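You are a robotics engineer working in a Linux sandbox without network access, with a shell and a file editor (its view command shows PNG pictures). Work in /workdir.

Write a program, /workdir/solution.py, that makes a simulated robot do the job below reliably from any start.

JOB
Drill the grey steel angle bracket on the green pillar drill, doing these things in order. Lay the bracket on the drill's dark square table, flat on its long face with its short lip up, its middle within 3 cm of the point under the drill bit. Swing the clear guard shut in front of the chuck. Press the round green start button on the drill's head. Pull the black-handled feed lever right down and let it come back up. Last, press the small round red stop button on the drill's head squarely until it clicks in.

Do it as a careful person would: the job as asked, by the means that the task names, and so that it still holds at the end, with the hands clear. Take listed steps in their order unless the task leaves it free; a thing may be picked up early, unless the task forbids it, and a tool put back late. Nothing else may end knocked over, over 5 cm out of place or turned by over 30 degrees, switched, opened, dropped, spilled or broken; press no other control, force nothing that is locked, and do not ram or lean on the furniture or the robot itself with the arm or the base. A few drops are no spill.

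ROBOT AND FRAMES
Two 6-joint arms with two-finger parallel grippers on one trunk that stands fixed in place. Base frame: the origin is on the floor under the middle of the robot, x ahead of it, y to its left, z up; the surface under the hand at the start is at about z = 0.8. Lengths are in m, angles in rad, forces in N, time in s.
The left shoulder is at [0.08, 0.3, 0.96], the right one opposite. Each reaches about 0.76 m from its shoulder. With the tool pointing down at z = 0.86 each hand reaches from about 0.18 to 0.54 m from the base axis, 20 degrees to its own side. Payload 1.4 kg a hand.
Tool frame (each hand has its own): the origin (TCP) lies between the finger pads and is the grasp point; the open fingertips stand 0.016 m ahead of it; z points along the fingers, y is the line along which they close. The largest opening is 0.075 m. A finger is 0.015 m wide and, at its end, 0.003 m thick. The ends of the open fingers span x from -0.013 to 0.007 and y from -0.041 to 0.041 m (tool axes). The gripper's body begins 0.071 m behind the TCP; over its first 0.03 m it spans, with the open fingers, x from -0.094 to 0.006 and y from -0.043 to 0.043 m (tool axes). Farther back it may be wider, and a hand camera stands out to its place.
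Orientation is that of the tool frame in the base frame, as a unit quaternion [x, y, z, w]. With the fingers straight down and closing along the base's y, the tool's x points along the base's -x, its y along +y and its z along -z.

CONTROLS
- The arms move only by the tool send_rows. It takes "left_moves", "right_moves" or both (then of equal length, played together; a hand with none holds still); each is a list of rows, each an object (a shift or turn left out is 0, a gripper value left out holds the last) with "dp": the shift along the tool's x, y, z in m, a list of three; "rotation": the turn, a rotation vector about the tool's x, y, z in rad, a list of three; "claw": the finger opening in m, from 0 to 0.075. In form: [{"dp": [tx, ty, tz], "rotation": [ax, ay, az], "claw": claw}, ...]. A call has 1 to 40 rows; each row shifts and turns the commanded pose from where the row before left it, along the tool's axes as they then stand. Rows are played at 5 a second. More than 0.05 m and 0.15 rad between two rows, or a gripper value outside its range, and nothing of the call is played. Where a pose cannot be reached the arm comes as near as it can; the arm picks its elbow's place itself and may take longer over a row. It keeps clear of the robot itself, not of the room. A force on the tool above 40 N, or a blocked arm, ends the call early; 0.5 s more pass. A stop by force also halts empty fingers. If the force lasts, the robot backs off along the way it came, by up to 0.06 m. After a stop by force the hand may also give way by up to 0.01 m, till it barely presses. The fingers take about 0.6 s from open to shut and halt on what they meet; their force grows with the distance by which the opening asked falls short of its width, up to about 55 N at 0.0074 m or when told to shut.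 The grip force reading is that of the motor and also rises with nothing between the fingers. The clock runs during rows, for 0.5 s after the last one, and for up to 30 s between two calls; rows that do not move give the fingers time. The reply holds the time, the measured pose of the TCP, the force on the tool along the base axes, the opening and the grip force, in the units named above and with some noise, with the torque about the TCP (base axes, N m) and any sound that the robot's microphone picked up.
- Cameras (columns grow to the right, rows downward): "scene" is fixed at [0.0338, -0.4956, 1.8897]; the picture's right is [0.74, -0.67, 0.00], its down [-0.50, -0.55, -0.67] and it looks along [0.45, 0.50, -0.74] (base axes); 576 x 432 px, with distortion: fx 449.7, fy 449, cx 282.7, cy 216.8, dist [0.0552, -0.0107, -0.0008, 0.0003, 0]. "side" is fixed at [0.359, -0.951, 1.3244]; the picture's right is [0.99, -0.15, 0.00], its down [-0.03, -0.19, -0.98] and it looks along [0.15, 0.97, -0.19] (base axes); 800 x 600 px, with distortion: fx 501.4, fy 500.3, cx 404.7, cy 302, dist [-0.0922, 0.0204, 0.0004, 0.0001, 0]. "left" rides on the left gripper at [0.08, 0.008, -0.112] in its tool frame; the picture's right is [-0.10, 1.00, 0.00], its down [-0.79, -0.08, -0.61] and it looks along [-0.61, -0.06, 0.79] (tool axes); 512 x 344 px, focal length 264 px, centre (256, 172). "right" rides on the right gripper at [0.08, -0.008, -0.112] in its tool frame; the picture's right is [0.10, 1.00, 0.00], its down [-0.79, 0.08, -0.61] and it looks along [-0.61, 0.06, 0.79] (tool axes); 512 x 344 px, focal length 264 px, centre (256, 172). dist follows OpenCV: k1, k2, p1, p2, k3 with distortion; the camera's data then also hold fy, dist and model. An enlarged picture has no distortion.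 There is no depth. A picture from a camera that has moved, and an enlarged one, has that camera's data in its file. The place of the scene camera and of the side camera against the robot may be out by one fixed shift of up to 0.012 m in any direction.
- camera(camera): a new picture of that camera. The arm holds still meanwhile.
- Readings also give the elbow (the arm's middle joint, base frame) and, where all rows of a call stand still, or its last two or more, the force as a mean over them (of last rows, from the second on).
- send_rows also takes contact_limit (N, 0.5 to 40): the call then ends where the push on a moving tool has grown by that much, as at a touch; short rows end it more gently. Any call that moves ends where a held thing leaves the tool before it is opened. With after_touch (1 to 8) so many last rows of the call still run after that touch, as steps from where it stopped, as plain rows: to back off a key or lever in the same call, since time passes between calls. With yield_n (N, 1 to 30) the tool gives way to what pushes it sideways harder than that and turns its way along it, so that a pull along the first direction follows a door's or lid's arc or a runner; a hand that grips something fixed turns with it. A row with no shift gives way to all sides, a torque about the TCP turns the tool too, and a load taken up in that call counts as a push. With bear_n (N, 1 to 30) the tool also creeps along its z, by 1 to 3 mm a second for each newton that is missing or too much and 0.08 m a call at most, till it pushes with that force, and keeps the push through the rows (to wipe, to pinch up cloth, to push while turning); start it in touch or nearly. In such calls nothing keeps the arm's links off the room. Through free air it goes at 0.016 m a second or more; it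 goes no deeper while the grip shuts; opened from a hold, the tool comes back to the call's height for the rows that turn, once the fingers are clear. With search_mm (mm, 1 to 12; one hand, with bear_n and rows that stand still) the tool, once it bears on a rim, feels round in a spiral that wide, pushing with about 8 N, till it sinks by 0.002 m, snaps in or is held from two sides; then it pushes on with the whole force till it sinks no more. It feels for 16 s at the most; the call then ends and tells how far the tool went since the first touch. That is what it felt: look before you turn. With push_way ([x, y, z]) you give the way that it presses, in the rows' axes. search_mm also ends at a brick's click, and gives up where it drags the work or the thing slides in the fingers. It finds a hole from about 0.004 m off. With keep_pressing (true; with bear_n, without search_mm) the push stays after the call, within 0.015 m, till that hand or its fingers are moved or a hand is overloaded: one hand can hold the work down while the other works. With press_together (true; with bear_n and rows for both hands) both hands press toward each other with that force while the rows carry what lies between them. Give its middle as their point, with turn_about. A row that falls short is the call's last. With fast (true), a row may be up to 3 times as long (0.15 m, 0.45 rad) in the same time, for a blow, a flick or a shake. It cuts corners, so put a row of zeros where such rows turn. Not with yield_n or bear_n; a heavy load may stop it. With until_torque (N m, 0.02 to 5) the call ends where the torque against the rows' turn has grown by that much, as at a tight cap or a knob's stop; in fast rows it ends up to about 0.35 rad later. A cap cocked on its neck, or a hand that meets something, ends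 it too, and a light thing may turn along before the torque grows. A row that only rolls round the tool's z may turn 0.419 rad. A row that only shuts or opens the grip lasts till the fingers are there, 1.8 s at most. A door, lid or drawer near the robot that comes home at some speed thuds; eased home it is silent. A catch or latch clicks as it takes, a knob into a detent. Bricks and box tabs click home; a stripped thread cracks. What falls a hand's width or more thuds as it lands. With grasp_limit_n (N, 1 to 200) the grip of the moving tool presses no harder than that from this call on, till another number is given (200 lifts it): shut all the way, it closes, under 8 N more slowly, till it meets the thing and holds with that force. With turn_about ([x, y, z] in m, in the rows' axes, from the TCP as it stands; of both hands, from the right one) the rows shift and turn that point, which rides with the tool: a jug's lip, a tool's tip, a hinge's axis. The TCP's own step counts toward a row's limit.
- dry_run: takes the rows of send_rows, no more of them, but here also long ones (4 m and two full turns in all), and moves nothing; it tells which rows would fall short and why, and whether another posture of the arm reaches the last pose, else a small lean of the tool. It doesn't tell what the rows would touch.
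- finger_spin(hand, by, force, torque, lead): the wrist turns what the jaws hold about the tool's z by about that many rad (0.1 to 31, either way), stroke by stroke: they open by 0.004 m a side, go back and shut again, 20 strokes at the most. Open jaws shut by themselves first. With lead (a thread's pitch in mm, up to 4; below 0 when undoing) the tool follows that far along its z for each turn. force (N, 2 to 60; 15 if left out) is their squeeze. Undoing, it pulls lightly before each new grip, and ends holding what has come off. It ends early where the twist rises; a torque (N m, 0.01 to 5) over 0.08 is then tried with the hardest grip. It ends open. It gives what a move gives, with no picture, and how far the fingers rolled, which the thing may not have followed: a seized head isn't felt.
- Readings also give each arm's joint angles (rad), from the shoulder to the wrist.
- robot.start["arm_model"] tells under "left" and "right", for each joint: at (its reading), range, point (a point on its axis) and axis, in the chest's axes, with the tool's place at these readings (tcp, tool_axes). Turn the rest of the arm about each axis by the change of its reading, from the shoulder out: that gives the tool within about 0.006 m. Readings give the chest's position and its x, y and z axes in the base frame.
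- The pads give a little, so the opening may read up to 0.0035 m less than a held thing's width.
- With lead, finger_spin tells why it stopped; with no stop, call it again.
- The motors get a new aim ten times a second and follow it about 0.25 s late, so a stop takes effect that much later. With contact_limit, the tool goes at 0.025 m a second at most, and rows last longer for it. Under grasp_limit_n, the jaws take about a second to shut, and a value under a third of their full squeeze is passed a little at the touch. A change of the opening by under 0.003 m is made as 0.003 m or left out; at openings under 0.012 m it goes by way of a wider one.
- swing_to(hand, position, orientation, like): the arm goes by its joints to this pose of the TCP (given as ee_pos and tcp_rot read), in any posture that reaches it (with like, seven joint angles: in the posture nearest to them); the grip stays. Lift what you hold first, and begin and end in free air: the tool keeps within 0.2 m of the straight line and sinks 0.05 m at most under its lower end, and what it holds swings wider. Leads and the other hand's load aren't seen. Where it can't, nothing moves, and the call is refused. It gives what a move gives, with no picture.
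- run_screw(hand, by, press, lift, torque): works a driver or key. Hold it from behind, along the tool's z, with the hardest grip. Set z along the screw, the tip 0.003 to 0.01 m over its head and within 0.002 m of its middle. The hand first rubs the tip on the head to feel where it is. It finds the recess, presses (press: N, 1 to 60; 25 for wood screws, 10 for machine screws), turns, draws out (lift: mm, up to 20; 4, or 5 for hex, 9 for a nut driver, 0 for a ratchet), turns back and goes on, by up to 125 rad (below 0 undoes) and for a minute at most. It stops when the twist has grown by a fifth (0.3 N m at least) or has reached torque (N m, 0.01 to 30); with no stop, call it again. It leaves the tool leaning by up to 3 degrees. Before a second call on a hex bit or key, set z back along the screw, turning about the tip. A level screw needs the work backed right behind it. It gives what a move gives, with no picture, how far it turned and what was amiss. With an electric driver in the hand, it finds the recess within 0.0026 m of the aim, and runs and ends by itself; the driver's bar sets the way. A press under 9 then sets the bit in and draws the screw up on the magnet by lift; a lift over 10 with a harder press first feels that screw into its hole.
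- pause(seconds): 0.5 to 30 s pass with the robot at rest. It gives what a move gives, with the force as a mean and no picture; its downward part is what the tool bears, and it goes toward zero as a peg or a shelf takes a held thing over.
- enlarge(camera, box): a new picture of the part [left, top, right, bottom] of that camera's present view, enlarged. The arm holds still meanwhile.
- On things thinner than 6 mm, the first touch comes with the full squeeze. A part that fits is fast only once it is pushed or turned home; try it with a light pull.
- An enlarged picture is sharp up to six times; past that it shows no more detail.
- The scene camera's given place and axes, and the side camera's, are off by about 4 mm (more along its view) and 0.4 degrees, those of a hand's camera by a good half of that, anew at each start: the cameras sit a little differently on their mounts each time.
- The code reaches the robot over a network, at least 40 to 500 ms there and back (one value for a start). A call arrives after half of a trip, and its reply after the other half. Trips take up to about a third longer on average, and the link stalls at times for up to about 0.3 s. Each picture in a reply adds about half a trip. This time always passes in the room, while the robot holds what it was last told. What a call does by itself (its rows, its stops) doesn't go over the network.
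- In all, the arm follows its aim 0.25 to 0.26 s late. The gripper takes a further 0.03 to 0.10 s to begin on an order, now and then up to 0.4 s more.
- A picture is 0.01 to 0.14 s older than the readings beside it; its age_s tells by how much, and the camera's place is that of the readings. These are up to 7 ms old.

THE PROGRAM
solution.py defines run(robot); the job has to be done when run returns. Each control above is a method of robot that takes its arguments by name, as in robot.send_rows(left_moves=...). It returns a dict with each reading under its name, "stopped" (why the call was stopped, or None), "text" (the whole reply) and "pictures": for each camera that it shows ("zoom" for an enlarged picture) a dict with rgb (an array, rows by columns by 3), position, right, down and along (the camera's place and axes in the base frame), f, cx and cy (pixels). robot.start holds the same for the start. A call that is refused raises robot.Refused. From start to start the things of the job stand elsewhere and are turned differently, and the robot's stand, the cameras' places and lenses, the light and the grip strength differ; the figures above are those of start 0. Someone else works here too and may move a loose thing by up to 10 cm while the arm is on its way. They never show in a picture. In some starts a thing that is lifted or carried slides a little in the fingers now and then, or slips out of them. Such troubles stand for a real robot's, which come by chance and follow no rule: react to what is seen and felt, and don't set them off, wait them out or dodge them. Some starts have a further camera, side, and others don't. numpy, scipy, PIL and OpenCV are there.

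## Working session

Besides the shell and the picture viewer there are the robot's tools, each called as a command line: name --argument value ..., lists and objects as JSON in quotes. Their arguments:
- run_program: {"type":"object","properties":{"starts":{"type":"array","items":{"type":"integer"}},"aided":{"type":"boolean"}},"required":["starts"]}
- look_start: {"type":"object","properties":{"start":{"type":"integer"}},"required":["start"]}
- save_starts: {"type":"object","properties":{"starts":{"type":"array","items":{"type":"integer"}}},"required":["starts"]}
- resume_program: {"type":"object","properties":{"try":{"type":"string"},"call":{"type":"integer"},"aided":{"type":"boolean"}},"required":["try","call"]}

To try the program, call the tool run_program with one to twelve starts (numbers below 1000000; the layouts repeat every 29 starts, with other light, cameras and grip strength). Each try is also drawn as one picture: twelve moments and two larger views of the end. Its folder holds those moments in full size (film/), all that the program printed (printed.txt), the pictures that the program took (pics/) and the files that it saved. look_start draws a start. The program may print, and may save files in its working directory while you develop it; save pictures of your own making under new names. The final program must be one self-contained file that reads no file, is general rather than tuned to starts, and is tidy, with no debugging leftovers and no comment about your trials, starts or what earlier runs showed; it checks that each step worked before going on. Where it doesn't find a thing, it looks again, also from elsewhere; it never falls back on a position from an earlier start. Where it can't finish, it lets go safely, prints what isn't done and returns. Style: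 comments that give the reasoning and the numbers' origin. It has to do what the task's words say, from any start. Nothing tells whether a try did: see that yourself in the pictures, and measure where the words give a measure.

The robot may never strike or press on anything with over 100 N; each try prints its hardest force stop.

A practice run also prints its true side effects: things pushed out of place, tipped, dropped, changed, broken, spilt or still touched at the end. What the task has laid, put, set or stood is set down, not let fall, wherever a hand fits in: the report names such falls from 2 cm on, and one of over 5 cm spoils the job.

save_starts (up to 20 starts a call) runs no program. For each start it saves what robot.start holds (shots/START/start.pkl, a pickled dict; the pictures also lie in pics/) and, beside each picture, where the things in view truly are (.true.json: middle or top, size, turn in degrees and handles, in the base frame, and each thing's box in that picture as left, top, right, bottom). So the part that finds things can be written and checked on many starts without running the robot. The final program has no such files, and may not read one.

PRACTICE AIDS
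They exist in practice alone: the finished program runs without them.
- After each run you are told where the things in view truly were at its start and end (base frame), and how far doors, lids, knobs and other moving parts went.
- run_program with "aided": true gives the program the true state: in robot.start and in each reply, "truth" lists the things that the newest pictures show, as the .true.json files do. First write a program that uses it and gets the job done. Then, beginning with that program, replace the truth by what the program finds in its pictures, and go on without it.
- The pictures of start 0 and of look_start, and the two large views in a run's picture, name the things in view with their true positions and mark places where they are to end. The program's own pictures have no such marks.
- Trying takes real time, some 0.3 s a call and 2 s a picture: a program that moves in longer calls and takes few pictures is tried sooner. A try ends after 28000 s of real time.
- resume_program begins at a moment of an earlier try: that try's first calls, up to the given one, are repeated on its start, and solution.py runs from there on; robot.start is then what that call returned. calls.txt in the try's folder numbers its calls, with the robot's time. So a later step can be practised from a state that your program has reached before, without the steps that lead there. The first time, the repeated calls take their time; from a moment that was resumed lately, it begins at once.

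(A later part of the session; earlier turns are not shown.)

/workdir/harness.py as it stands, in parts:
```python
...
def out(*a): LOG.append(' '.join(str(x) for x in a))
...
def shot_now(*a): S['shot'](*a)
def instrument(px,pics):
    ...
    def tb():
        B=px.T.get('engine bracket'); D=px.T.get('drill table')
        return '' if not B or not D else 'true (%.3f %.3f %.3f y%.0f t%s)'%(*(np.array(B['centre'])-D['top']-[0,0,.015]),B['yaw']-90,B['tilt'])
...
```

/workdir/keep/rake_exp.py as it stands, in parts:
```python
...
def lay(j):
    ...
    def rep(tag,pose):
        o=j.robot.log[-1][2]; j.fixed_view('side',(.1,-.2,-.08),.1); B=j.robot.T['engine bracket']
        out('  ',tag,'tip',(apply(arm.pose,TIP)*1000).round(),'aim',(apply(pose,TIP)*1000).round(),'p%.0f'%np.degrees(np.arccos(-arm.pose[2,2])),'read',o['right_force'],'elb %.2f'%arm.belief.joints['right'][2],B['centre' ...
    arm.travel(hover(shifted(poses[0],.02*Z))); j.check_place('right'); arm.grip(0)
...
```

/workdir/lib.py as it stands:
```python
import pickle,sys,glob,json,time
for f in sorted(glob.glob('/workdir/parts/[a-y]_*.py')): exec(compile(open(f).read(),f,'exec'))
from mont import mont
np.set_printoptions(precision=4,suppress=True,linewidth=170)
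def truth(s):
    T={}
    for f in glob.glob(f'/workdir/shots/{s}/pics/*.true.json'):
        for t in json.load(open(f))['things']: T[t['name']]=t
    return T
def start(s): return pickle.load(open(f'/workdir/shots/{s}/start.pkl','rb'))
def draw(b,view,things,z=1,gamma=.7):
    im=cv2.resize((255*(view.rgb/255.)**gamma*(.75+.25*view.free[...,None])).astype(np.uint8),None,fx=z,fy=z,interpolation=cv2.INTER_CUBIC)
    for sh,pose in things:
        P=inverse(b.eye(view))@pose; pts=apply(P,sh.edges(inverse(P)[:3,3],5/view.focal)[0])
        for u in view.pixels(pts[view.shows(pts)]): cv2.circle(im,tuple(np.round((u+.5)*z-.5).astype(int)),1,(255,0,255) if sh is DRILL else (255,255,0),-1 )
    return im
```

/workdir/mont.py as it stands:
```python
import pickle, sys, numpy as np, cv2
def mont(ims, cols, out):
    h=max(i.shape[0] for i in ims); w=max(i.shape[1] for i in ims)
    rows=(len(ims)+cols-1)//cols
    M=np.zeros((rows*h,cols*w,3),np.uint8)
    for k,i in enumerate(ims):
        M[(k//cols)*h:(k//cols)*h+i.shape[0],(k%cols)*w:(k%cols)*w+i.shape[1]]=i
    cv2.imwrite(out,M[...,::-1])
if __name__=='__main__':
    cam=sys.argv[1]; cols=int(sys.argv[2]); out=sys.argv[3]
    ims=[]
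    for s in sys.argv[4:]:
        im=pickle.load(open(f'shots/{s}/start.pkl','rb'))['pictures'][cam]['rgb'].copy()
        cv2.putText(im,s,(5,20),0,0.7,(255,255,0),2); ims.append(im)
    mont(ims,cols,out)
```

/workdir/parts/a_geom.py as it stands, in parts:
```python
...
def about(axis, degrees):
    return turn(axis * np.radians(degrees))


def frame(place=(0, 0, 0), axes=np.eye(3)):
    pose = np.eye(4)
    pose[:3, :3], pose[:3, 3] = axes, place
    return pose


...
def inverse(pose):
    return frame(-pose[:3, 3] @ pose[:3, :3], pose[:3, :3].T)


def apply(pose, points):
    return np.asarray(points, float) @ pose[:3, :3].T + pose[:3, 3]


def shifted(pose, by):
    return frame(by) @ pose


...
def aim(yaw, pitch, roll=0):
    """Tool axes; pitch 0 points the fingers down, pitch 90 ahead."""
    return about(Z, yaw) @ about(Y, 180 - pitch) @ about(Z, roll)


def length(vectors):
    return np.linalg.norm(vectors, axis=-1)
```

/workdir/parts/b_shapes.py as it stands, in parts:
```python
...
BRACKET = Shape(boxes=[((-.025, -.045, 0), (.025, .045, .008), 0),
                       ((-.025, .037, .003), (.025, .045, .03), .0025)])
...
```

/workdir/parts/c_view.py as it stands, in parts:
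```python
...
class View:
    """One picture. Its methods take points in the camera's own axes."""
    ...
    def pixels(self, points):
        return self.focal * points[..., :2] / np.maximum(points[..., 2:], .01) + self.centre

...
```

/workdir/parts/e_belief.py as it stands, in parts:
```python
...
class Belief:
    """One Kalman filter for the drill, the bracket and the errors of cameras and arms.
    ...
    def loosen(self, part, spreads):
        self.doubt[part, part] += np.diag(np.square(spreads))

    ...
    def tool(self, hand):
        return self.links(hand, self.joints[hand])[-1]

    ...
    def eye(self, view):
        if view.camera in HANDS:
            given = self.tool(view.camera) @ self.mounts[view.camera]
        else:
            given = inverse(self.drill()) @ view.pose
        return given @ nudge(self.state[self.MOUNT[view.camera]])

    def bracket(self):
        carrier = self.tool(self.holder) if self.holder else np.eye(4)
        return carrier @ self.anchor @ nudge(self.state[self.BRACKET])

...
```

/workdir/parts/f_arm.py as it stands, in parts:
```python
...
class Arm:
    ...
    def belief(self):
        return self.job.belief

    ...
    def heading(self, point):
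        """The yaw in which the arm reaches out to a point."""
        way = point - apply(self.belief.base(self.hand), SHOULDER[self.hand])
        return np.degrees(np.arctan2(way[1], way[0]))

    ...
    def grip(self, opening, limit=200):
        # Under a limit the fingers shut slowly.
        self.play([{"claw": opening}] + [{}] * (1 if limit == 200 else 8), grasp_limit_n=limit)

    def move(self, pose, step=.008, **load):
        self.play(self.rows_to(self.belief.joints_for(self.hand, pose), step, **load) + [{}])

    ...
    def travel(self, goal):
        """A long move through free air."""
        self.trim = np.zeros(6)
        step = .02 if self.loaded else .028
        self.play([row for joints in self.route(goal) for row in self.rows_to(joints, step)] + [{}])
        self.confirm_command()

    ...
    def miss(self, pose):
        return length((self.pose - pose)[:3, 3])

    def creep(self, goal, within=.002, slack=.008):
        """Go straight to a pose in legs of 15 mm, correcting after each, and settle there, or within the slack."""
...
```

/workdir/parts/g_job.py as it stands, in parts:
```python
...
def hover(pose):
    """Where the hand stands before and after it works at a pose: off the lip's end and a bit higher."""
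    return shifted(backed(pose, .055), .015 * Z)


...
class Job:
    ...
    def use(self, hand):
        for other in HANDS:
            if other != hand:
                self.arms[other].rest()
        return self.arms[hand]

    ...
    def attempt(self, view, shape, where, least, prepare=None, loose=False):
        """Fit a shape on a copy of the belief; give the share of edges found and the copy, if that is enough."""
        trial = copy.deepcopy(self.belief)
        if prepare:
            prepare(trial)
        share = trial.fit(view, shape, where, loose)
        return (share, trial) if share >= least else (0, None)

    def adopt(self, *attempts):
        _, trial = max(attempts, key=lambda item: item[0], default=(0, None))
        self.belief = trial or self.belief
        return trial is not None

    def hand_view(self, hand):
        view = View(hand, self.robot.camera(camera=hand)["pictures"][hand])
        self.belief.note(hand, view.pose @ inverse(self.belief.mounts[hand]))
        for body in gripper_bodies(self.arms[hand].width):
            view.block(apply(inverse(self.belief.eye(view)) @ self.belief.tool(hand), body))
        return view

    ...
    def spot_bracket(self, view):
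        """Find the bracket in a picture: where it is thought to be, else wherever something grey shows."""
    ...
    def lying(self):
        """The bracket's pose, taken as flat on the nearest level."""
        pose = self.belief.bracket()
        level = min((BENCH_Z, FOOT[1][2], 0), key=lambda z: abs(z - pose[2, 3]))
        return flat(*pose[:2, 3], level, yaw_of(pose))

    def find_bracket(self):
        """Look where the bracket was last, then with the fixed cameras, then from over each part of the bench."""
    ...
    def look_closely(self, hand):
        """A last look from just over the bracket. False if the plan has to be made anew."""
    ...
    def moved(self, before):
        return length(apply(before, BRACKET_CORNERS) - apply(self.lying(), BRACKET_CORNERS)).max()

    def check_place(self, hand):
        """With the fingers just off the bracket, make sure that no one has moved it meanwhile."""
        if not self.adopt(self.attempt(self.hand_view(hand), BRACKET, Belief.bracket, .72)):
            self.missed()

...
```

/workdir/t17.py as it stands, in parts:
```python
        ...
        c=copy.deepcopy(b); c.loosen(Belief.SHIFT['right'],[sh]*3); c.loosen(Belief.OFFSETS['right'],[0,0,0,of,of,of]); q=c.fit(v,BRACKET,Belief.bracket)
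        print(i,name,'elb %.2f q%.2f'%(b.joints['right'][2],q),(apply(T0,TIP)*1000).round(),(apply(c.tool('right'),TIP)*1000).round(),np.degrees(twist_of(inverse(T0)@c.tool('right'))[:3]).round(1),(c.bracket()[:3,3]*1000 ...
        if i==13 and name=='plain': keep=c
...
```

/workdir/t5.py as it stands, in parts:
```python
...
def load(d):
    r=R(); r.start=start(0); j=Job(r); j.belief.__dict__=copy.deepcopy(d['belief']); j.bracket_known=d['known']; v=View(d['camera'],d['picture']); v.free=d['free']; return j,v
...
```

```bash
cd /workdir && cat > t26.py <<'E'
from lib import *
ims=[]
for r in sorted(glob.glob('runs/052_*'))[:8]:
    for d in pickle.load(open(r+'/spots.pkl','rb')):
        if d['camera']!='right' or not d['known']: continue
        j=Job.__new__(Job); b=Belief.__new__(Belief); b.__dict__=d['belief']; j.belief=b; j.bracket_known=True
        v=View('right',d['picture']); v.free=d['free']
        if not j.spot_bracket(v): continue
        P=inverse(j.belief.eye(v))@j.belief.bracket()
        if length(P[:3,3])>.27: continue
        xs,ys=np.meshgrid(np.arange(-.03,.03,.0002),np.arange(-.05,.05,.0002))
        px=v.pixels(apply(P,np.stack([xs,ys,0*xs+.008],-1))).astype(np.float32)
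        ims.append(cv2.remap(v.rgb,px,None,cv2.INTER_CUBIC).astype(float))
print(len(ims))
m=np.mean([i/np.median(i[150:300,50:110]) for i in ims],0).mean(2)
for y0 in (0,-.03):
    xs,ys=np.meshgrid(np.arange(-.03,.03,.0002),np.arange(-.05,.05,.0002))
    k=(np.hypot(xs,ys-y0)<.009); lo=np.percentile(m[k],8); k&=m<(lo+1)/2
    print(xs[k].mean(),ys[k].mean(),'dia',2*np.sqrt(k.sum()*4e-8/np.pi),lo)
cv2.imwrite('v/x.png',np.clip(m*170,0,255).astype(np.uint8))
E
OMP_NUM_THREADS=1 python3 t26.py
```

```text
22
0.00010257387988542431 4.690181124850286e-05 dia 0.007309249708218171 0.36328530863930075
0.00013223938223920104 -0.02984401544401557 dia 0.007263817641834433 0.3596296433055121
```

```bash
cd /workdir && cat > solution.py <<'E'
import sys; sys.path.insert(0,'/workdir')
import harness, lib
from harness import out, shot_now
from lib import *
def lay(j):
    j.find_bracket(); j.look_closely('right'); j.look_closely('right'); arm=j.use('right')
    CORNER=np.array([.0065,.002,.0168])
    def rep(tag,pose,pic=False):
        o=j.robot.log[-1][2]
        B=j.robot.T['engine bracket']
        if pic: shot_now(j,j.hand_view('right'),tag)
        out('  ',len(j.robot.log)-1,tag,'tip',(apply(arm.pose,CORNER)*1000).round(1),'aim',(apply(pose,CORNER)*1000).round(1),'p%.0f'%np.degrees(np.arccos(-arm.pose[2,2])),'read',o['right_force'],'elb %.2f'%arm.belief.joints['right'][2],'B',(1000*(np.array(B['centre'])-[.6,.2,.935])).round(),B['yaw']-90,B['tilt'])
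    for dx in (0,-.003,.003):
        start=j.lying(); hole=apply(start,(0,-.03,.008)); axes=aim(arm.heading(hole),58,-55)
        at=lambda p: frame(p-axes@CORNER,axes)
        arm.travel(hover(at(hole+.02*Z))); j.check_place('right'); arm.grip(0)
        start=j.lying(); hole=apply(start,(dx,-.03,.008))
        arm.creep(at(hole+.02*Z),within=.004); rep('high',at(hole),True)
        first=hole+.003*Y
        arm.creep(at(first+.004*Z),within=.0012); rep('over',at(first),True)
        arm.move(at(first),force=-3*Z); rep('on',at(first),True)
        way=np.array([-.2,-1,0]); way/=length(way)
        force=-3*Z
        for s in (.004,.008,.016,.026,.036,.046,.056):
            pose=at(first+s*way)
            arm.move(pose,step=.006,force=force); rep('F',pose,s==.016)
            force=np.clip(force+120*(pose-arm.pose)[:3,3]*(1,1,0),-5,5)
        arm.trim=np.zeros(6)
        arm.move(frame(arm.pose[:3,3],axes)); arm.move(shifted(arm.pose,.04*Z),step=.015); arm.grip(.075); j.find_bracket()
        if j.moved(start)>.02: break
    raise RuntimeError('enough')
Job.lay_bracket=lay
run=harness.run
E
```

```text
(no output)
```

run_program --starts '[86]' --aided true

```text
start 86: the program ran to its end; ended at 209 s after 158 calls; force stops 0; side effects: none; picture: runs/054_start86/film.png
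truly, at the start (base frame, m): engine bracket middle [0.712, 0.03, 0.815], turned 90.0 degrees; drill table top [0.6, 0.2, 0.92], turned -90.0 degrees; chuck guard middle [0.583, 0.317, 1.076], turned to 90.0 degrees (shut 0.0, open 100.0); pillar drill start button middle [0.526, 0.228, 1.25], slid to -0.0 (shut 0.0, open 0.004); drill feed lever middle [0.541, 0.111, 1.305], turned to -0.0 degrees (shut 0.0, open 100.0); pillar drill stop button middle [0.526, 0.172, 1.25], slid to -0.0 (shut 0.0, open 0.004); wire wheel stop button middle [0.531, -0.465, 0.86], slid to -0.0 (shut 0.0, open 0.004); drill chuck middle [0.6, 0.2, 1.069], turned to 0.0 degrees (shut 0.0, open 360.0); wire brush wheel middle [0.62, -0.58, 0.96], turned to 0.0 degrees (shut 0.0, open 360.0); drill quill middle [0.6, 0.2, 1.143], slid to -0.0 (shut 0.0, open 0.08); hand tools drawer middle [0.553, 0.0, 0.659], slid to 0.0 (shut 0.0, open 0.359)
truly, at the end (base frame, m): engine bracket middle [0.712, 0.034, 0.815], turned 89.0 degrees; drill table top [0.6, 0.2, 0.92], turned -90.0 degrees; chuck guard middle [0.583, 0.317, 1.076], turned to 90.0 degrees (shut 0.0, open 100.0); pillar drill start button middle [0.526, 0.228, 1.25], slid to -0.0 (shut 0.0, open 0.004); drill feed lever middle [0.541, 0.111, 1.305], turned to -0.0 degrees (shut 0.0, open 100.0); pillar drill stop button middle [0.526, 0.172, 1.25], slid to -0.0 (shut 0.0, open 0.004); drill chuck middle [0.6, 0.2, 1.069], turned to 0.0 degrees (shut 0.0, open 360.0); hand tools drawer middle [0.553, 0.0, 0.659], slid to 0.0 (shut 0.0, open 0.359); drill quill middle [0.6, 0.2, 1.143], slid to -0.0 (shut 0.0, open 0.08); shop rag middle [0.843, -0.135, 0.805], its own corners [[0.899, -0.192, 0.801], [0.901, -0.185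, 0.802], [0.897, -0.183, 0.804], [0.883, -0.189, 0.806]], 33% lying open; wire wheel start button middle [0.531, -0.41, 0.86], slid to -0.0 (shut 0.0, open 0.004)
truly, parts that move: chuck guard turns from 0 (shut) to 100 (open) degrees: 90 at the start, 90 to 90 on the way, 90 at the end; pillar drill start button slides from 0 (shut) to 4 (open) mm: -0 at the start, -0 to -0 on the way, -0 at the end; drill feed lever turns from 0 (shut) to 100 (open) degrees: -0 at the start, -0 to -0 on the way, -0 at the end; pillar drill stop button slides from 0 (shut) to 4 (open) mm: -0 at the start, -0 to -0 on the way, -0 at the end; wire wheel stop button slides from 0 (shut) to 4 (open) mm: -0 at the start, -0 to -0 on the way, -0 at the end; drill chuck turns from 0 (shut) to 360 (open) degrees: 0 at the start, 0 to 0 on the way, 0 at the end; wire brush wheel turns from 0 (shut) to 360 (open) degrees: 0 at the start, 0 to 0 on the way, 0 at the end; drill quill slides from 0 (shut) to 80 (open) mm: -0 at the start, -0 to -0 on the way, -0 at the end
Trying again: something is in the way of the right hand
['g_job.py", line 747, in repeat', '  File "solution.py", line 31, in lay', 'RuntimeError: enough']
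calls 159 t 208.6 cpu 14
```

```bash
cd /workdir && cut -c1-200 runs/054_start86/dev.txt; cat vs.py
```

```text
#6 t16 find_bracket 
#6 t16 finish 
   gauge #7 scene q0.94 [0. 0. 0.] [0. 0. 0.]
   spot True [0.9, 0.72, 0.61] (0.113 -0.170 -0.120 y0) true (0.112 -0.170 -0.120 y0 t0)
   gauge #9 right q0.98 [-2.3 -2.5 -1. ] [ -8.  12. -13.]
   gauge #11 right q0.85 [ 0.  -0.8 -0.5] [ 3. -5. -2.]
   spot True [1.0, 0.85] (0.113 -0.170 -0.119 y-0) true (0.112 -0.170 -0.120 y0 t0)
   place [1.0] (0.112 -0.170 -0.119 y-0) true (0.112 -0.170 -0.120 y0 t0)
   21 high tip [ 110.5 -202.2  -92.9] aim [ 112.3 -200.3 -112. ] p58 read [-1.2, -1.1, 0.7] elb 0.52 B [ 112. -170. -120.] 0.0 0
   creep r #26 [-1.9 -1.4  2.4] [0.4 0.  0.1] trim [ 0.1 -2.4  4.6 -1.4  0.  -0. ]
   27 over tip [ 110.  -199.1 -104. ] aim [ 112.3 -197.3 -112. ] p58 read [9.6, 5.1, -2.6] elb 0.51 B [ 112. -170. -120.] 0.0 0
    lag -5,-3,-3
   29 on tip [ 105.5 -201.6 -116.8] aim [ 112.3 -197.3 -112. ] p57 read [-11.8, -6.2, 4.4] elb 0.50 B [ 112. -170. -120.] 0.0 0
    lag 1,2,16
   30 F tip [ 112.9 -198.6  -95.5] aim [ 111.5 -201.2 -112. ] p60 read [-9.5, -5.3, 4.1] elb 0.58 B [ 112. -170. -120.] 0.0 0
    lag -7,-1,-1
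   31 F tip [ 103.5 -206.3 -112.8] aim [ 110.7 -205.1 -112. ] p58 read [-10.9, -5.5, 3.3] elb 0.67 B [ 112. -170. -120.] 0.0 0
    lag -5,0,-1
   33 F tip [ 103.4 -214.3 -113.5] aim [ 109.1 -213.  -112. ] p58 read [-2.0, -0.1, 2.1] elb 0.76 B [ 112. -170. -120.] 0.0 0
    lag -5,-5,-8
   34 F tip [ 102.3 -228.5 -120.1] aim [ 107.2 -222.8 -112. ] p58 read [6.2, 3.2, 0.3] elb 0.83 B [ 112. -170. -120.] 0.0 0
    lag -7,1,-8
   35 F tip [  98.5 -231.  -119.7] aim [ 105.2 -232.6 -112. ] p58 read [14.7, 8.4, -2.4] elb 0.91 B [ 112. -170. -120.] 0.0 0
    lag -8,5,-8
   36 F tip [  94.7 -237.4 -119.9] aim [ 103.2 -242.4 -112. ] p58 read [6.1, 4.4, -1.7] elb 0.99 B [ 112. -170. -120.] 0.0 0
    lag -8,1,-8
   37 F tip [  92.9 -250.6 -120.2] aim [ 101.3 -252.2 -112. ] p58 read [2.7, 3.3, -0.3] elb 1.06 B [ 112. -170. -120.] 0.0 0
#40 t64 find_bracket 
   gauge #42 right q0.90 [ 0.3  0.1 -0.1] [-0.  0. -1.]
   spot True [1.0, 0.91] (0.113 -0.170 -0.120 y1) true (0.112 -0.170 -0.120 y0 t0)
   place [0.97] (0.113 -0.170 -0.120 y0) true (0.112 -0.170 -0.120 y0 t0)
   creep r #51 [ 1.  -2.6 -2.5] [-0.  -0.1 -0.3] trim [-0.4 -1.7  2.2 -1.9  0.4 -0.4]
   52 high tip [ 110.4 -203.2  -95.5] aim [ 110.3 -200.1 -112. ] p58 read [6.6, 4.0, -1.7] elb 0.54 B [ 112. -170. -120.] 0.0 0
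PRINT Trying again: something is in the way of the right hand
#56 t86 recover 
#58 t89 find_bracket 
   gauge #60 right q0.89 [ 0.3  0.1 -0.1] [-1. -3.  0.]
   spot True [1.0, 0.95] (0.112 -0.170 -0.120 y0) true (0.111 -0.170 -0.120 y0 t0)
   gauge #62 right q0.85 [-0.2 -0.2  0.1] [-2.  3. -1.]
   spot True [1.0, 0.9] (0.114 -0.168 -0.119 y-1) true (0.111 -0.170 -0.120 y0 t0)
   gauge #64 right q0.85 [-0. -0.  0.] [-1.  1. -1.]
   spot True [0.99, 0.88] (0.113 -0.168 -0.119 y-1) true (0.111 -0.170 -0.120 y0 t0)
   place [0.99] (0.113 -0.168 -0.119 y-1) true (0.111 -0.170 -0.120 y0 t0)
   creep r #74 [-0.1 -1.2  4.5] [ 0.1 -0.1 -0.1] trim [-0.1 -1.9  3.3 -1.7 -0.  -0. ]
   75 high tip [ 111.  -200.1  -88.6] aim [ 112.4 -197.9 -112. ] p58 read [6.1, 3.6, -1.1] elb 0.50 B [ 111. -170. -120.] 0.0 0
   creep r #80 [-2.5 -1.  -2.4] [ 0.3 -0.3  0.1] trim [ 0.1 -1.   0.9  1.  -0.1  0.3]
   81 over tip [ 109.  -197.  -111.1] aim [ 112.4 -194.9 -112. ] p58 read [-1.5, -0.2, -0.3] elb 0.55 B [ 111. -170. -120.] 0.0 0
    lag -7,-3,-4
   83 on tip [ 103.3 -199.6 -119.4] aim [ 112.4 -194.9 -112. ] p55 read [-10.3, -6.0, 4.4] elb 0.50 B [ 111. -170. -120.] 0.0 0
    lag -3,1,1
   84 F tip [ 108.8 -198.2 -111.1] aim [ 111.6 -198.8 -112. ] p57 read [0.9, 1.3, 3.0] elb 0.50 B [ 111. -170. -120.] 0.0 0
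    lag -2,2,1
   85 F tip [ 108.2 -200.4 -111.2] aim [ 110.8 -202.7 -112. ] p58 read [-2.0, -0.6, 2.8] elb 0.56 B [ 111. -170. -120.] 0.0 0
    lag -5,-8,-7
   87 F tip [ 102.7 -220.5 -120.3] aim [ 109.2 -210.6 -112. ] p56 read [-5.9, -3.4, 1.4] elb 0.72 B [ 112. -170. -120.] 0.0 0
    lag -5,0,-6
   88 F tip [ 101.6 -220.3 -118.8] aim [ 107.3 -220.4 -112. ] p56 read [11.2, 5.7, 0.2] elb 0.77 B [ 112. -170. -120.] 0.0 0
    lag -4,6,-7
   89 F tip [ 101.5 -224.5 -118.6] aim [ 105.3 -230.2 -112. ] p58 read [11.5, 6.3, -1.3] elb 0.86 B [ 112. -170. -120.] 0.0 0
    lag -4,9,-7
   90 F tip [  99.  -231.2 -119.3] aim [ 103.3 -240.  -112. ] p58 read [6.7, 4.0, -1.2] elb 0.93 B [ 112. -170. -120.] 0.0 0
    lag -3,4,-7
   91 F tip [  98.3 -245.2 -119.4] aim [ 101.4 -249.8 -112. ] p58 read [5.4, 4.6, 0.2] elb 0.99 B [ 112. -170. -120.] 0.0 0
#94 t130 find_bracket 
   gauge #96 right q0.90 [ 0.3  0.1 -0.2] [-0. -3.  1.]
   spot True [1.0, 0.93] (0.112 -0.170 -0.120 y0) true (0.112 -0.170 -0.120 y0 t0)
   place [0.97] (0.113 -0.170 -0.120 y-0) true (0.112 -0.170 -0.120 y0 t0)
   creep r #104 [ 0.5 -0.7 -3.2] [-0.3 -0.2  0.1] trim [-0.3  1.2 -0.9  0.4  0.6 -0.3]
   105 high tip [ 109.8 -201.3  -95.6] aim [ 110.  -199.7 -112. ] p58 read [-0.4, 0.4, 1.7] elb 0.56 B [ 112. -170. -120.] 0.0 0
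   110 over tip [ 109.7 -198.9 -111.8] aim [ 110.  -196.7 -112. ] p58 read [-2.3, -2.6, 0.3] elb 0.56 B [ 112. -170. -120.] 0.0 0
    lag 0,0,0
   112 on tip [ 108.7 -197.7 -113.1] aim [ 110.  -196.7 -112. ] p58 read [-0.3, -1.4, 3.4] elb 0.56 B [ 112. -170. -120.] 0.0 0
    lag 1,2,-1
   113 F tip [ 110.5 -198.2 -112.5] aim [ 109.2 -200.6 -112. ] p59 read [-5.2, -3.0, 2.2] elb 0.61 B [ 112. -170. -120.] 0.0 0
    lag 1,4,-1
   114 F tip [ 109.7 -200.7 -112.4] aim [ 108.4 -204.5 -112. ] p59 read [0.2, 0.3, 2.8] elb 0.63 B [ 112. -170. -120.] 0.0 0
    lag 1,-3,-3
   116 F tip [ 106.5 -217.6 -116.7] aim [ 106.9 -212.4 -112. ] p57 read [2.8, 0.7, 1.8] elb 0.72 B [ 112. -170. -120.] 0.0 0
    lag 0,0,-9
   117 F tip [ 105.  -222.2 -120.6] aim [ 104.9 -222.2 -112. ] p58 read [-3.5, -1.4, 2.2] elb 0.81 B [ 112. -170. -120.] 0.0 0
    lag 1,7,-8
   118 F tip [ 103.9 -225.1 -120.3] aim [ 102.9 -232.  -112. ] p58 read [8.4, 5.3, 0.7] elb 0.87 B [ 112. -170. -120.] 0.0 0
    lag -1,11,-9
   119 F tip [ 100.2 -230.7 -120.6] aim [ 101.  -241.8 -112. ] p58 read [4.3, 4.1, 0.7] elb 0.94 B [ 112. -170. -120.] 0.0 0
    lag -1,11,-8
   120 F tip [  97.4 -240.1 -120.6] aim [  99.  -251.6 -112. ] p58 read [5.2, 7.1, 1.2] elb 1.00 B [ 112. -170. -120.] 0.0 0
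#123 t165 find_bracket 
   gauge #125 right q0.90 [0.3 0.1 0.1] [ 0. -2. -1.]
   spot True [1.0, 0.93] (0.111 -0.170 -0.120 y0) true (0.112 -0.170 -0.120 y0 t0)
   place [0.97] (0.112 -0.170 -0.120 y-0) true (0.112 -0.170 -0.120 y0 t0)
   137 high tip [ 112.4 -203.5  -93.4] aim [ 115.  -200.2 -112. ] p58 read [2.4, 0.9, -1.0] elb 0.53 B [ 112. -170. -120.] 0.0 0
   creep r #142 [-4.6 -1.5 -2.8] [-0.7  0.1 -0.1] trim [ 0.1  1.1 -2.2  2.3 -0.1  0.2]
   143 over tip [ 109.4 -200.2 -112.3] aim [ 115.  -197.2 -112. ] p57 read [3.0, 0.9, -0.8] elb 0.51 B [ 112. -170. -120.] 0.0 0
    lag -3,-1,-3
   145 on tip [ 111.2 -199.  -115.2] aim [ 115.  -197.2 -112. ] p57 read [-3.3, -2.0, 4.0] elb 0.46 B [ 112. -170. -120.] 0.0 0
    lag 0,2,-1
   146 F tip [ 114.1 -198.9 -112.6] aim [ 114.2 -201.2 -112. ] p58 read [5.1, 2.9, 2.2] elb 0.41 B [ 112. -170. -120.] 0.0 0
    lag 1,4,1
   147 F tip [ 114.4 -201.1 -111. ] aim [ 113.4 -205.1 -112. ] p58 read [-10.0, -4.2, 4.5] elb 0.50 B [ 112. -170. -120.] 0.0 0
    lag 4,-3,4
   149 F tip [ 114.  -218.  -110.4] aim [ 111.9 -212.9 -112. ] p58 read [-10.6, -5.0, 3.1] elb 0.65 B [ 112. -166. -120.] -1.0 0
    lag -3,1,-8
   150 F tip [ 106.7 -221.9 -119.8] aim [ 109.9 -222.7 -112. ] p56 read [4.7, 3.2, 2.6] elb 0.72 B [ 112. -166. -120.] -1.0 0
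    lag -1,9,-8
   151 F tip [ 106.3 -223.1 -120.5] aim [ 108.  -232.5 -112. ] p57 read [5.0, 4.2, 2.3] elb 0.78 B [ 112. -166. -120.] -1.0 0
    lag -1,13,-9
   152 F tip [ 105.3 -229.2 -120.8] aim [ 106.  -242.3 -112. ] p58 read [1.6, 3.8, 2.4] elb 0.86 B [ 112. -166. -120.] -1.0 0
    lag 0,11,-9
   153 F tip [ 103.8 -241.  -121.2] aim [ 104.  -252.1 -112. ] p58 read [-5.9, 1.4, 4.4] elb 0.92 B [ 112. -166. -120.] -1.0 0
#156 t205 find_bracket 
   gauge #158 right q0.89 [ 0.2 -0.   0.1] [-0. -1. -0.]
   spot True [1.0, 0.91] (0.112 -0.166 -0.120 y-0) true (0.112 -0.166 -0.120 y-1 t0)
g_job.py", line 781, in run g_job.py", line 747, in repeat   File "solution.py", line 31, in lay RuntimeError: enough
calls 159 t 208.6 cpu 14
import sys,pickle,cv2,glob
from mont import mont
sc=float(sys.argv[2]); ims=[]
for a in sys.argv[3:]:
    r,ks=a.split(':'); S=pickle.load(open('runs/%s_start%s/shots.pkl'%tuple(r.split('_')),'rb'))
    ims+=[cv2.resize(cv2.imdecode(S[k],1),None,fx=sc,fy=sc,interpolation=cv2.INTER_AREA) for k in ([int(k) for k in ks.split(',')] if ks else list(S))]
mont(ims,int(sys.argv[1]),'v/a.png')
```

```bash
cd /workdir && python3 - <<'E'
import pickle,cv2,numpy as np
from mont import mont
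L=pickle.load(open('runs/054_start86/calls.pkl','rb'))
ims=[]
for k in (22,28,30,33,82,84,111,113,116,144,146,149):
    k=next(i for i in range(k-1,k+3) if L[i][0]=='camera')
    im=L[k][2]['pictures']['right']['rgb'][...,::-1]
    im=np.ascontiguousarray(im[60:220,170:380]); im=(255*(im/255.)**.7).astype(np.uint8)
    im=cv2.resize(im,None,fx=1.7,fy=1.7,interpolation=cv2.INTER_CUBIC); cv2.putText(im,str(k),(5,18),0,.6,(255,255,0),2); ims.append(im)
mont(ims,4,'v/a.png')
E
```

```text
(no output)
```

View /workdir/v/a.png

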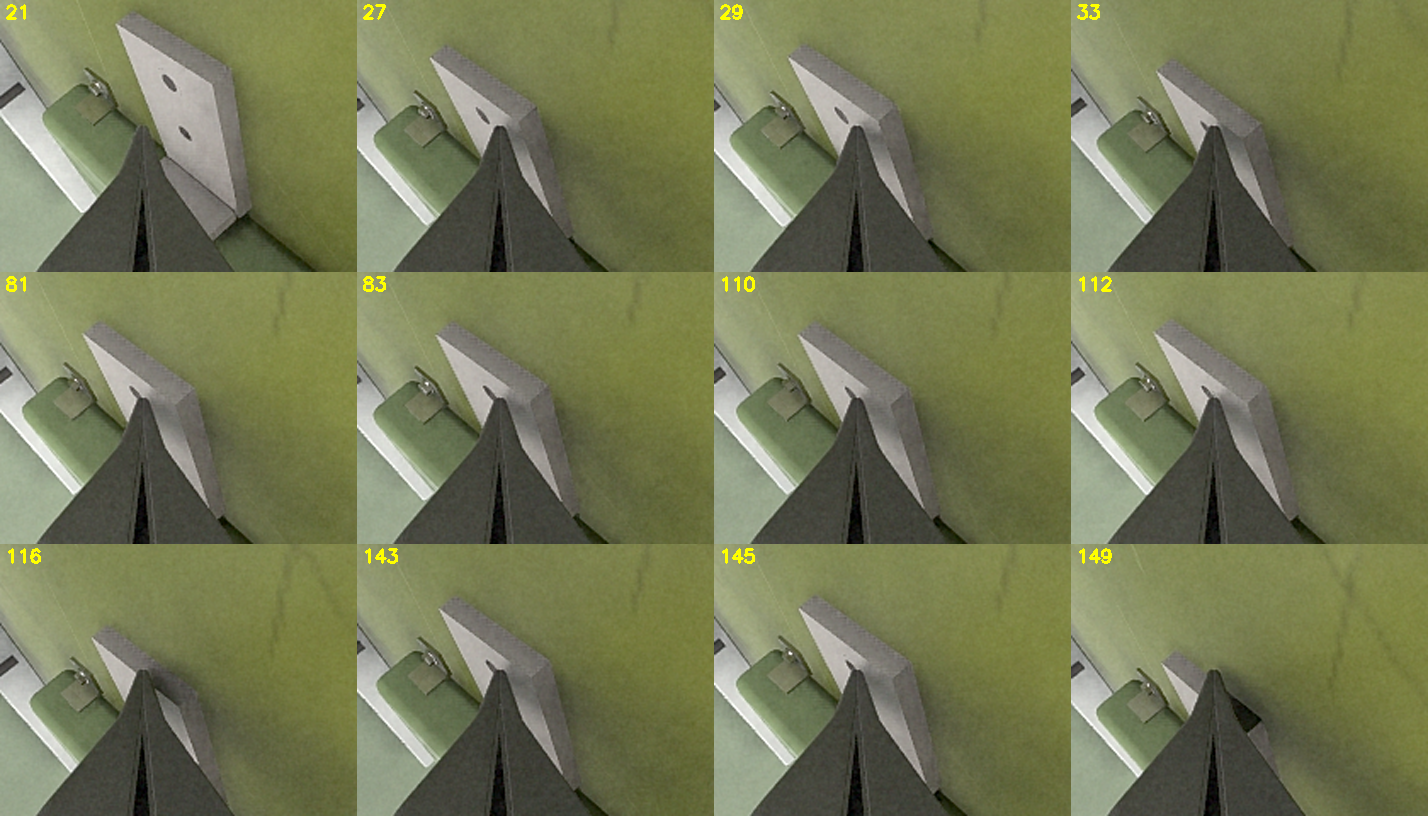

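```bash
cd /workdir && cat > solution.py <<'E'
import sys; sys.path.insert(0,'/workdir')
import harness, lib
from harness import out, shot_now
from lib import *
CORNER=np.array([.0065,.002,.0168])
def lay(j):
    j.find_bracket(); j.look_closely('right'); j.look_closely('right'); arm=j.use('right')
    def rep(tag,pose,adopt=False):
        o=j.robot.log[-1][2]; t0=apply(inverse(j.lying())@arm.pose,CORNER)*1000
        v=j.hand_view('right')
        def prep(b): b.loosen(Belief.SHIFT['right'],[.004]*3); b.loosen(Belief.OFFSETS['right'],[0,0,0,.012,.012,.012])
        q,b=j.attempt(v,BRACKET,Belief.bracket,.5,prep)
        seen=b and (apply(inverse(b.bracket())@b.tool('right'),CORNER)*1000).round(1)
        if adopt: j.adopt((q,b))
        B=j.robot.T['engine bracket']; D=j.robot.T['drill table']['top']
        out('  ',len(j.robot.log)-1,tag,'tip',t0.round(1),'q%.2f'%q,'seen',seen,'aim',(apply(inverse(j.lying())@pose,CORNER)*1000).round(1),'elb %.2f'%arm.belief.joints['right'][2],'B',(1000*(np.array(B['centre'])-D)).round()[:2],B['yaw']-90,B['tilt'])
    for pitch,roll in ((58,-55),(60,-75),(56,-35),(48,0),(60,-90)):
        out('TRY',pitch,roll)
        start=j.lying(); hole=apply(start,(0,-.03,.008)); axes=aim(arm.heading(hole),pitch,roll)
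        at=lambda p: frame(p-axes@CORNER,axes)
        arm.travel(hover(at(hole+.02*Z))); j.check_place('right'); arm.grip(0)
        start=j.lying(); hole=apply(start,(0,-.03,.008))
        arm.creep(at(hole+.012*Z),within=.003); rep('high',at(hole),True)
        start=j.lying(); hole=apply(start,(0,-.03,.008))
        arm.creep(at(hole+.003*Z),within=.0012); rep('over',at(hole),True)
        start=j.lying(); hole=apply(start,(0,-.03,.008))
        arm.creep(at(hole+.001*Z),within=.0012); rep('over',at(hole),True)
        arm.move(at(hole-.002*Z),force=-3*Z); rep('on',at(hole))
        way=about(Z,arm.heading(hole)-(115 if roll else 170))@X
        for s,n in ((.002,2),(.004,3.5),(.008,5)):
            pose=at(hole-.002*Z+s*way)
            arm.move(pose,step=.006,force=-3*Z+n*way); rep('F',pose)
            if (arm.pose-pose)[:3,3]@way>.005: break
        arm.trim=np.zeros(6)
        arm.move(frame(arm.pose[:3,3],axes)); arm.move(shifted(arm.pose,.04*Z),step=.015); arm.grip(.075); j.find_bracket()
    raise RuntimeError('enough')
Job.lay_bracket=lay
run=harness.run
E
python3 -c "print(2900+20, (2900+20)%29)"
```

```text
2920 20
```

run_program --starts '[2920]' --aided true

```text
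start 2920: the program ran to its end; ended at 236 s after 147 calls; force stops 0; side effects: none; picture: runs/055_start2920/film.png
truly, at the start (base frame, m): engine bracket middle [0.659, -0.322, 0.815], turned 90.0 degrees; drill table top [0.65, -0.05, 0.92], turned -90.0 degrees; chuck guard middle [0.633, 0.067, 1.076], turned to 90.0 degrees (shut 0.0, open 100.0); pillar drill start button middle [0.576, -0.022, 1.25], slid to -0.0 (shut 0.0, open 0.004); drill feed lever middle [0.591, -0.139, 1.305], turned to -0.0 degrees (shut 0.0, open 100.0); pillar drill stop button middle [0.576, -0.078, 1.25], slid to -0.0 (shut 0.0, open 0.004); hand tools drawer middle [0.603, -0.25, 0.659], slid to 0.0 (shut 0.0, open 0.359); pressed parts bin middle [0.67, 0.52, 0.84], turned -90.0 degrees; drill chuck middle [0.65, -0.05, 1.069], turned to 0.0 degrees (shut 0.0, open 360.0); drill quill middle [0.65, -0.05, 1.143], slid to -0.0 (shut 0.0, open 0.08)
truly, at the end (base frame, m): engine bracket middle [0.651, -0.354, 0.815], turned 79.0 degrees; drill table top [0.65, -0.05, 0.92], turned -90.0 degrees; chuck guard middle [0.633, 0.067, 1.076], turned to 90.0 degrees (shut 0.0, open 100.0); pillar drill start button middle [0.576, -0.022, 1.25], slid to -0.0 (shut 0.0, open 0.004); drill feed lever middle [0.591, -0.139, 1.305], turned to -0.0 degrees (shut 0.0, open 100.0); pillar drill stop button middle [0.576, -0.078, 1.25], slid to -0.0 (shut 0.0, open 0.004); drill chuck middle [0.65, -0.05, 1.069], turned to 0.0 degrees (shut 0.0, open 360.0); hand tools drawer middle [0.603, -0.25, 0.659], slid to 0.0 (shut 0.0, open 0.359); wire wheel start button middle [0.581, -0.66, 0.86], slid to -0.0 (shut 0.0, open 0.004); drill quill middle [0.65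, -0.05, 1.143], slid to -0.0 (shut 0.0, open 0.08); wire wheel stop button middle [0.581, -0.715, 0.86], slid to -0.0 (shut 0.0, open 0.004); shop rag middle [0.893, -0.385, 0.805], its own corners [[0.949, -0.442, 0.801], [0.951, -0.435, 0.802], [0.947, -0.433, 0.804], [0.933, -0.439, 0.806]], 33% lying open
truly, parts that move: chuck guard turns from 0 (shut) to 100 (open) degrees: 90 at the start, 90 to 90 on the way, 90 at the end; pillar drill start button slides from 0 (shut) to 4 (open) mm: -0 at the start, -0 to -0 on the way, -0 at the end; drill feed lever turns from 0 (shut) to 100 (open) degrees: -0 at the start, -0 to -0 on the way, -0 at the end; pillar drill stop button slides from 0 (shut) to 4 (open) mm: -0 at the start, -0 to -0 on the way, -0 at the end; hand tools drawer slides from 0 (shut) to 359 (open) mm: 0 at the start, 0 to 0 on the way, 0 at the end; drill chuck turns from 0 (shut) to 360 (open) degrees: 0 at the start, 0 to 0 on the way, 0 at the end; drill quill slides from 0 (shut) to 80 (open) mm: -0 at the start, -0 to -0 on the way, -0 at the end; wire wheel start button slides from 0 (shut) to 4 (open) mm: -0 at the start, -0 to -0 on the way, -0 at the end
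['g_job.py", line 747, in repeat', '  File "solution.py", line 36, in lay', 'RuntimeError: enough']
calls 148 t 234.9 cpu 19
```

```bash
cd /workdir && grep -vE "lag|gauge|find_b|place" runs/055_start2920/dev.txt | cut -c1-200
```

```text
#6 t16 finish 
   spot True [0.91, 0.89, 0.86] (0.010 -0.271 -0.120 y-180) true (0.009 -0.272 -0.120 y0 t0)
   spot True [1.0, 0.81] (0.006 -0.275 -0.119 y0) true (0.009 -0.272 -0.120 y0 t0)
TRY 58 -55
   20 high tip [  0.3 -29.7  20.3] q0.98 seen [ -0.7 -26.8  20.6] aim [  0. -30.   8.] elb 1.78 B [   9. -272.] 0.0 0
   25 over tip [  0.6 -30.   10.5] q0.96 seen [ -0.2 -29.1  10.2] aim [  0. -30.   8.] elb 1.78 B [   9. -272.] 0.0 0
   27 over tip [  0.2 -30.1   9.6] q0.97 seen [ -0.6 -29.1   9.4] aim [  0. -30.   8.] elb 1.79 B [   9. -272.] 0.0 0
   29 on tip [ -0.7 -29.7   5.6] q0.95 seen [ -1.1 -29.2   6.4] aim [  0. -30.   8.] elb 1.79 B [   9. -272.] 0.0 0
   31 F tip [ -2.6 -35.8   4.8] q0.96 seen [ -1.5 -32.3   6.1] aim [ -1.  -31.7   6. ] elb 1.79 B [   8. -274.] -2.0 0
   33 F tip [ -4.7 -45.6   4.2] q0.77 seen [ -4.5 -33.8   6.7] aim [ -2.  -33.5   6. ] elb 1.80 B [   6. -283.] -5.0 0
   spot True [0.98, 0.98, 0.97] (0.003 -0.283 -0.120 y-5) true (0.006 -0.283 -0.120 y-5 t0)
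TRY 60 -75
   47 high tip [  0.2 -29.2  19.9] q1.00 seen [ -1.8 -24.9  19.9] aim [ -0. -30.   8.] elb 1.89 B [   6. -283.] -5.0 0
   49 over tip [  0.1 -30.3  10.6] q1.00 seen [ -1.  -29.   10.9] aim [ -0. -30.   8.] elb 1.88 B [   6. -283.] -5.0 0
   51 over tip [  0.2 -30.6  10. ] q1.00 seen [ -0.7 -29.4  10.2] aim [ -0. -30.   8.] elb 1.88 B [   6. -283.] -5.0 0
   53 on tip [  0.2 -29.8   4.4] q1.00 seen [ -0.3 -29.1   5.8] aim [ -0. -30.   8.] elb 1.88 B [   6. -284.] -5.0 0
   55 F tip [ -0.5 -36.5   4. ] q0.98 seen [  0.5 -32.3   5.4] aim [ -0.9 -31.8   6. ] elb 1.88 B [   5. -286.] -6.0 0
   57 F tip [ -2.3 -46.1   3.7] q0.96 seen [ -0.8 -33.1   6. ] aim [ -1.8 -33.6   6. ] elb 1.88 B [   4. -294.] -7.0 0
   spot True [1.0, 1.0, 1.0] (0.001 -0.294 -0.120 y-7) true (0.004 -0.295 -0.120 y-7 t0)
TRY 56 -35
   71 high tip [ -0.1 -30.7  20.8] q0.95 seen [ -1.7 -29.9  21.3] aim [ -0.2 -30.    8. ] elb 1.75 B [   4. -295.] -7.0 0
   76 over tip [  0.8 -29.8  11.3] q0.98 seen [ -0.1 -29.8  12.2] aim [ -0.1 -30.    8. ] elb 1.75 B [   4. -295.] -7.0 0
   78 over tip [ -0.  -29.9   9.3] q0.98 seen [ -1.  -30.    9.9] aim [ -0. -30.   8.] elb 1.75 B [   4. -295.] -7.0 0
   80 on tip [ -0.7 -29.6   4.3] q0.98 seen [ -0.8 -29.7   6.1] aim [ -0. -30.   8.] elb 1.75 B [   4. -295.] -7.0 0
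   82 F tip [ -1.6 -34.9   3. ] q0.97 seen [ -0.7 -30.4   4.9] aim [ -0.9 -31.8   6. ] elb 1.75 B [   2. -296.] -10.0 0
   84 F tip [ -2.3 -42.1   2.7] q0.89 seen [ -2.2 -31.5   5. ] aim [ -1.7 -33.6   6. ] elb 1.75 B [   1. -303.] -11.0 0
   spot True [0.98, 0.98, 0.98] (-0.002 -0.302 -0.120 y-11) true (0.001 -0.303 -0.120 y-11 t0)
TRY 48 0
   99 high tip [  0.1 -29.7  20.3] q0.97 seen [ -1.7 -30.   20.6] aim [ -0.2 -30.    8. ] elb 1.56 B [   1. -303.] -11.0 0
   104 over tip [  1.9 -30.5  12.5] q0.97 seen [  0.8 -31.7  12.7] aim [ -0.1 -30.    8. ] elb 1.56 B [   1. -303.] -11.0 0
   106 over tip [ -0.5 -30.7   9.7] q0.94 seen [ -1.5 -30.9   9.7] aim [ -0. -30.   8.] elb 1.57 B [   1. -303.] -11.0 0
   108 on tip [ -1.7 -30.9   6.2] q0.91 seen [ -2.2 -30.7   7.6] aim [ -0. -30.   8.] elb 1.57 B [   1. -303.] -11.0 0
   110 F tip [ -1.3 -31.7   6. ] q0.90 seen [ -1.6 -30.8   7.6] aim [ -2.  -30.5   6. ] elb 1.58 B [   1. -303.] -11.0 0
   112 F tip [ -4.2 -33.2   5.6] q0.90 seen [ -4.2 -31.3   7.6] aim [ -3.9 -30.9   6. ] elb 1.59 B [   1. -303.] -11.0 0
   114 F tip [-10.3 -35.3   5.1] q0.92 seen [-10.1 -33.3   7.6] aim [ -7.8 -31.8   6. ] elb 1.62 B [   1. -303.] -11.0 0
   spot True [0.97, 0.97, 0.96] (-0.001 -0.302 -0.119 y-11) true (0.001 -0.303 -0.120 y-11 t0)
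TRY 60 -90
   128 high tip [  1.1 -29.2  22.4] q1.00 seen [ -0.5 -25.3  22.2] aim [ -0. -30.   8.] elb 1.95 B [   1. -303.] -11.0 0
   131 over tip [  0.  -29.4  11.2] q1.00 seen [ -0.9 -28.3  10.5] aim [ -0. -30.   8.] elb 1.94 B [   1. -303.] -11.0 0
   136 over tip [  1.1 -30.    9.4] q0.98 seen [ -0.2 -28.5   9.3] aim [ -0. -30.   8.] elb 1.94 B [   1. -303.] -11.0 0
   138 on tip [ -1.7 -29.8   4.7] q1.00 seen [ -2.  -28.6   6.1] aim [ -0. -30.   8.] elb 1.95 B [   1. -303.] -11.0 0
   140 F tip [ -1.6 -36.4   4.7] q1.00 seen [ -2.1 -33.3   6.2] aim [ -0.7 -31.9   6. ] elb 1.95 B [   1. -304.] -11.0 0
   142 F tip [ -3.1 -49.    4.6] q1.00 seen [ -3.8 -45.1   6.3] aim [ -1.5 -33.7   6. ] elb 1.96 B [   0. -304.] -11.0 0
   spot True [1.0, 1.0, 1.0] (-0.002 -0.304 -0.120 y-11) true (0.001 -0.304 -0.120 y-11 t0)
g_job.py", line 781, in run g_job.py", line 747, in repeat   File "solution.py", line 36, in lay RuntimeError: enough
calls 148 t 234.9 cpu 19
```

```bash
cd /workdir && cat > solution.py <<'E'
import sys; sys.path.insert(0,'/workdir')
import harness, lib
from harness import out, shot_now
from lib import *
CORNER=np.array([.0065,.002,.0168])
def lay(j):
    j.find_bracket(); j.look_closely('right'); j.look_closely('right'); arm=j.use('right')
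    def rep(tag,pose,adopt=False):
        o=j.robot.log[-1][2]; t0=apply(inverse(j.lying())@arm.pose,CORNER)*1000
        v=j.hand_view('right')
        def prep(b): b.loosen(Belief.SHIFT['right'],[.004]*3); b.loosen(Belief.OFFSETS['right'],[0,0,0,.012,.012,.012])
        q,b=j.attempt(v,BRACKET,Belief.bracket,.5,prep)
        seen=b and (apply(inverse(b.bracket())@b.tool('right'),CORNER)*1000).round(1)
        if adopt: j.adopt((q,b))
        B=j.robot.T['engine bracket']; D=j.robot.T['drill table']['top']
        out('  ',len(j.robot.log)-1,tag,'tip',t0.round(1),'q%.2f'%q,'seen',seen,'aim',(apply(inverse(j.lying())@pose,CORNER)*1000).round(1),'p%.0f'%np.degrees(np.arccos(-arm.pose[2,2])),'elb %.2f'%arm.belief.joints['right'][2],'B',(1000*(np.array(B['centre'])-D)).round()[:2],B['yaw']-90,B['tilt'])
    for pitch,roll in ((63,-70),(63,-70)):
        out('TRY',pitch,roll)
        start=j.lying(); H=lambda: apply(j.belief.bracket(),(0,-.03,.008)); axes=aim(arm.heading(H()),pitch,roll)
        at=lambda p: frame(p-axes@CORNER,axes)
        arm.travel(hover(at(H()+.02*Z))); j.check_place('right'); arm.grip(0)
        arm.creep(at(H()+.012*Z),within=.003); rep('high',at(H()),True)
        for k in range(3):
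            arm.creep(at(H()+.002*Z),within=.0012); rep('over',at(H()),True)
            if arm.miss(at(H()+.001*Z))<.002: break
        hole=H()
        arm.move(at(hole-.002*Z),force=-3*Z); rep('on',at(hole))
        way=about(Z,arm.heading(hole)-120)@X
        force=-3*Z+2*way
        for s in (.003,.01,.02,.03,.04,.05,.06):
            pose=at(hole-.002*Z+s*way)
            arm.move(pose,step=.006,force=force); rep('F',pose)
        arm.trim=np.zeros(6)
        arm.move(frame(arm.pose[:3,3],axes)); arm.move(shifted(arm.pose,.04*Z),step=.015); arm.grip(.075); j.find_bracket()
        if j.moved(start)>.02: break
    raise RuntimeError('enough')
Job.lay_bracket=lay
run=harness.run
E
```

```text
(no output)
```

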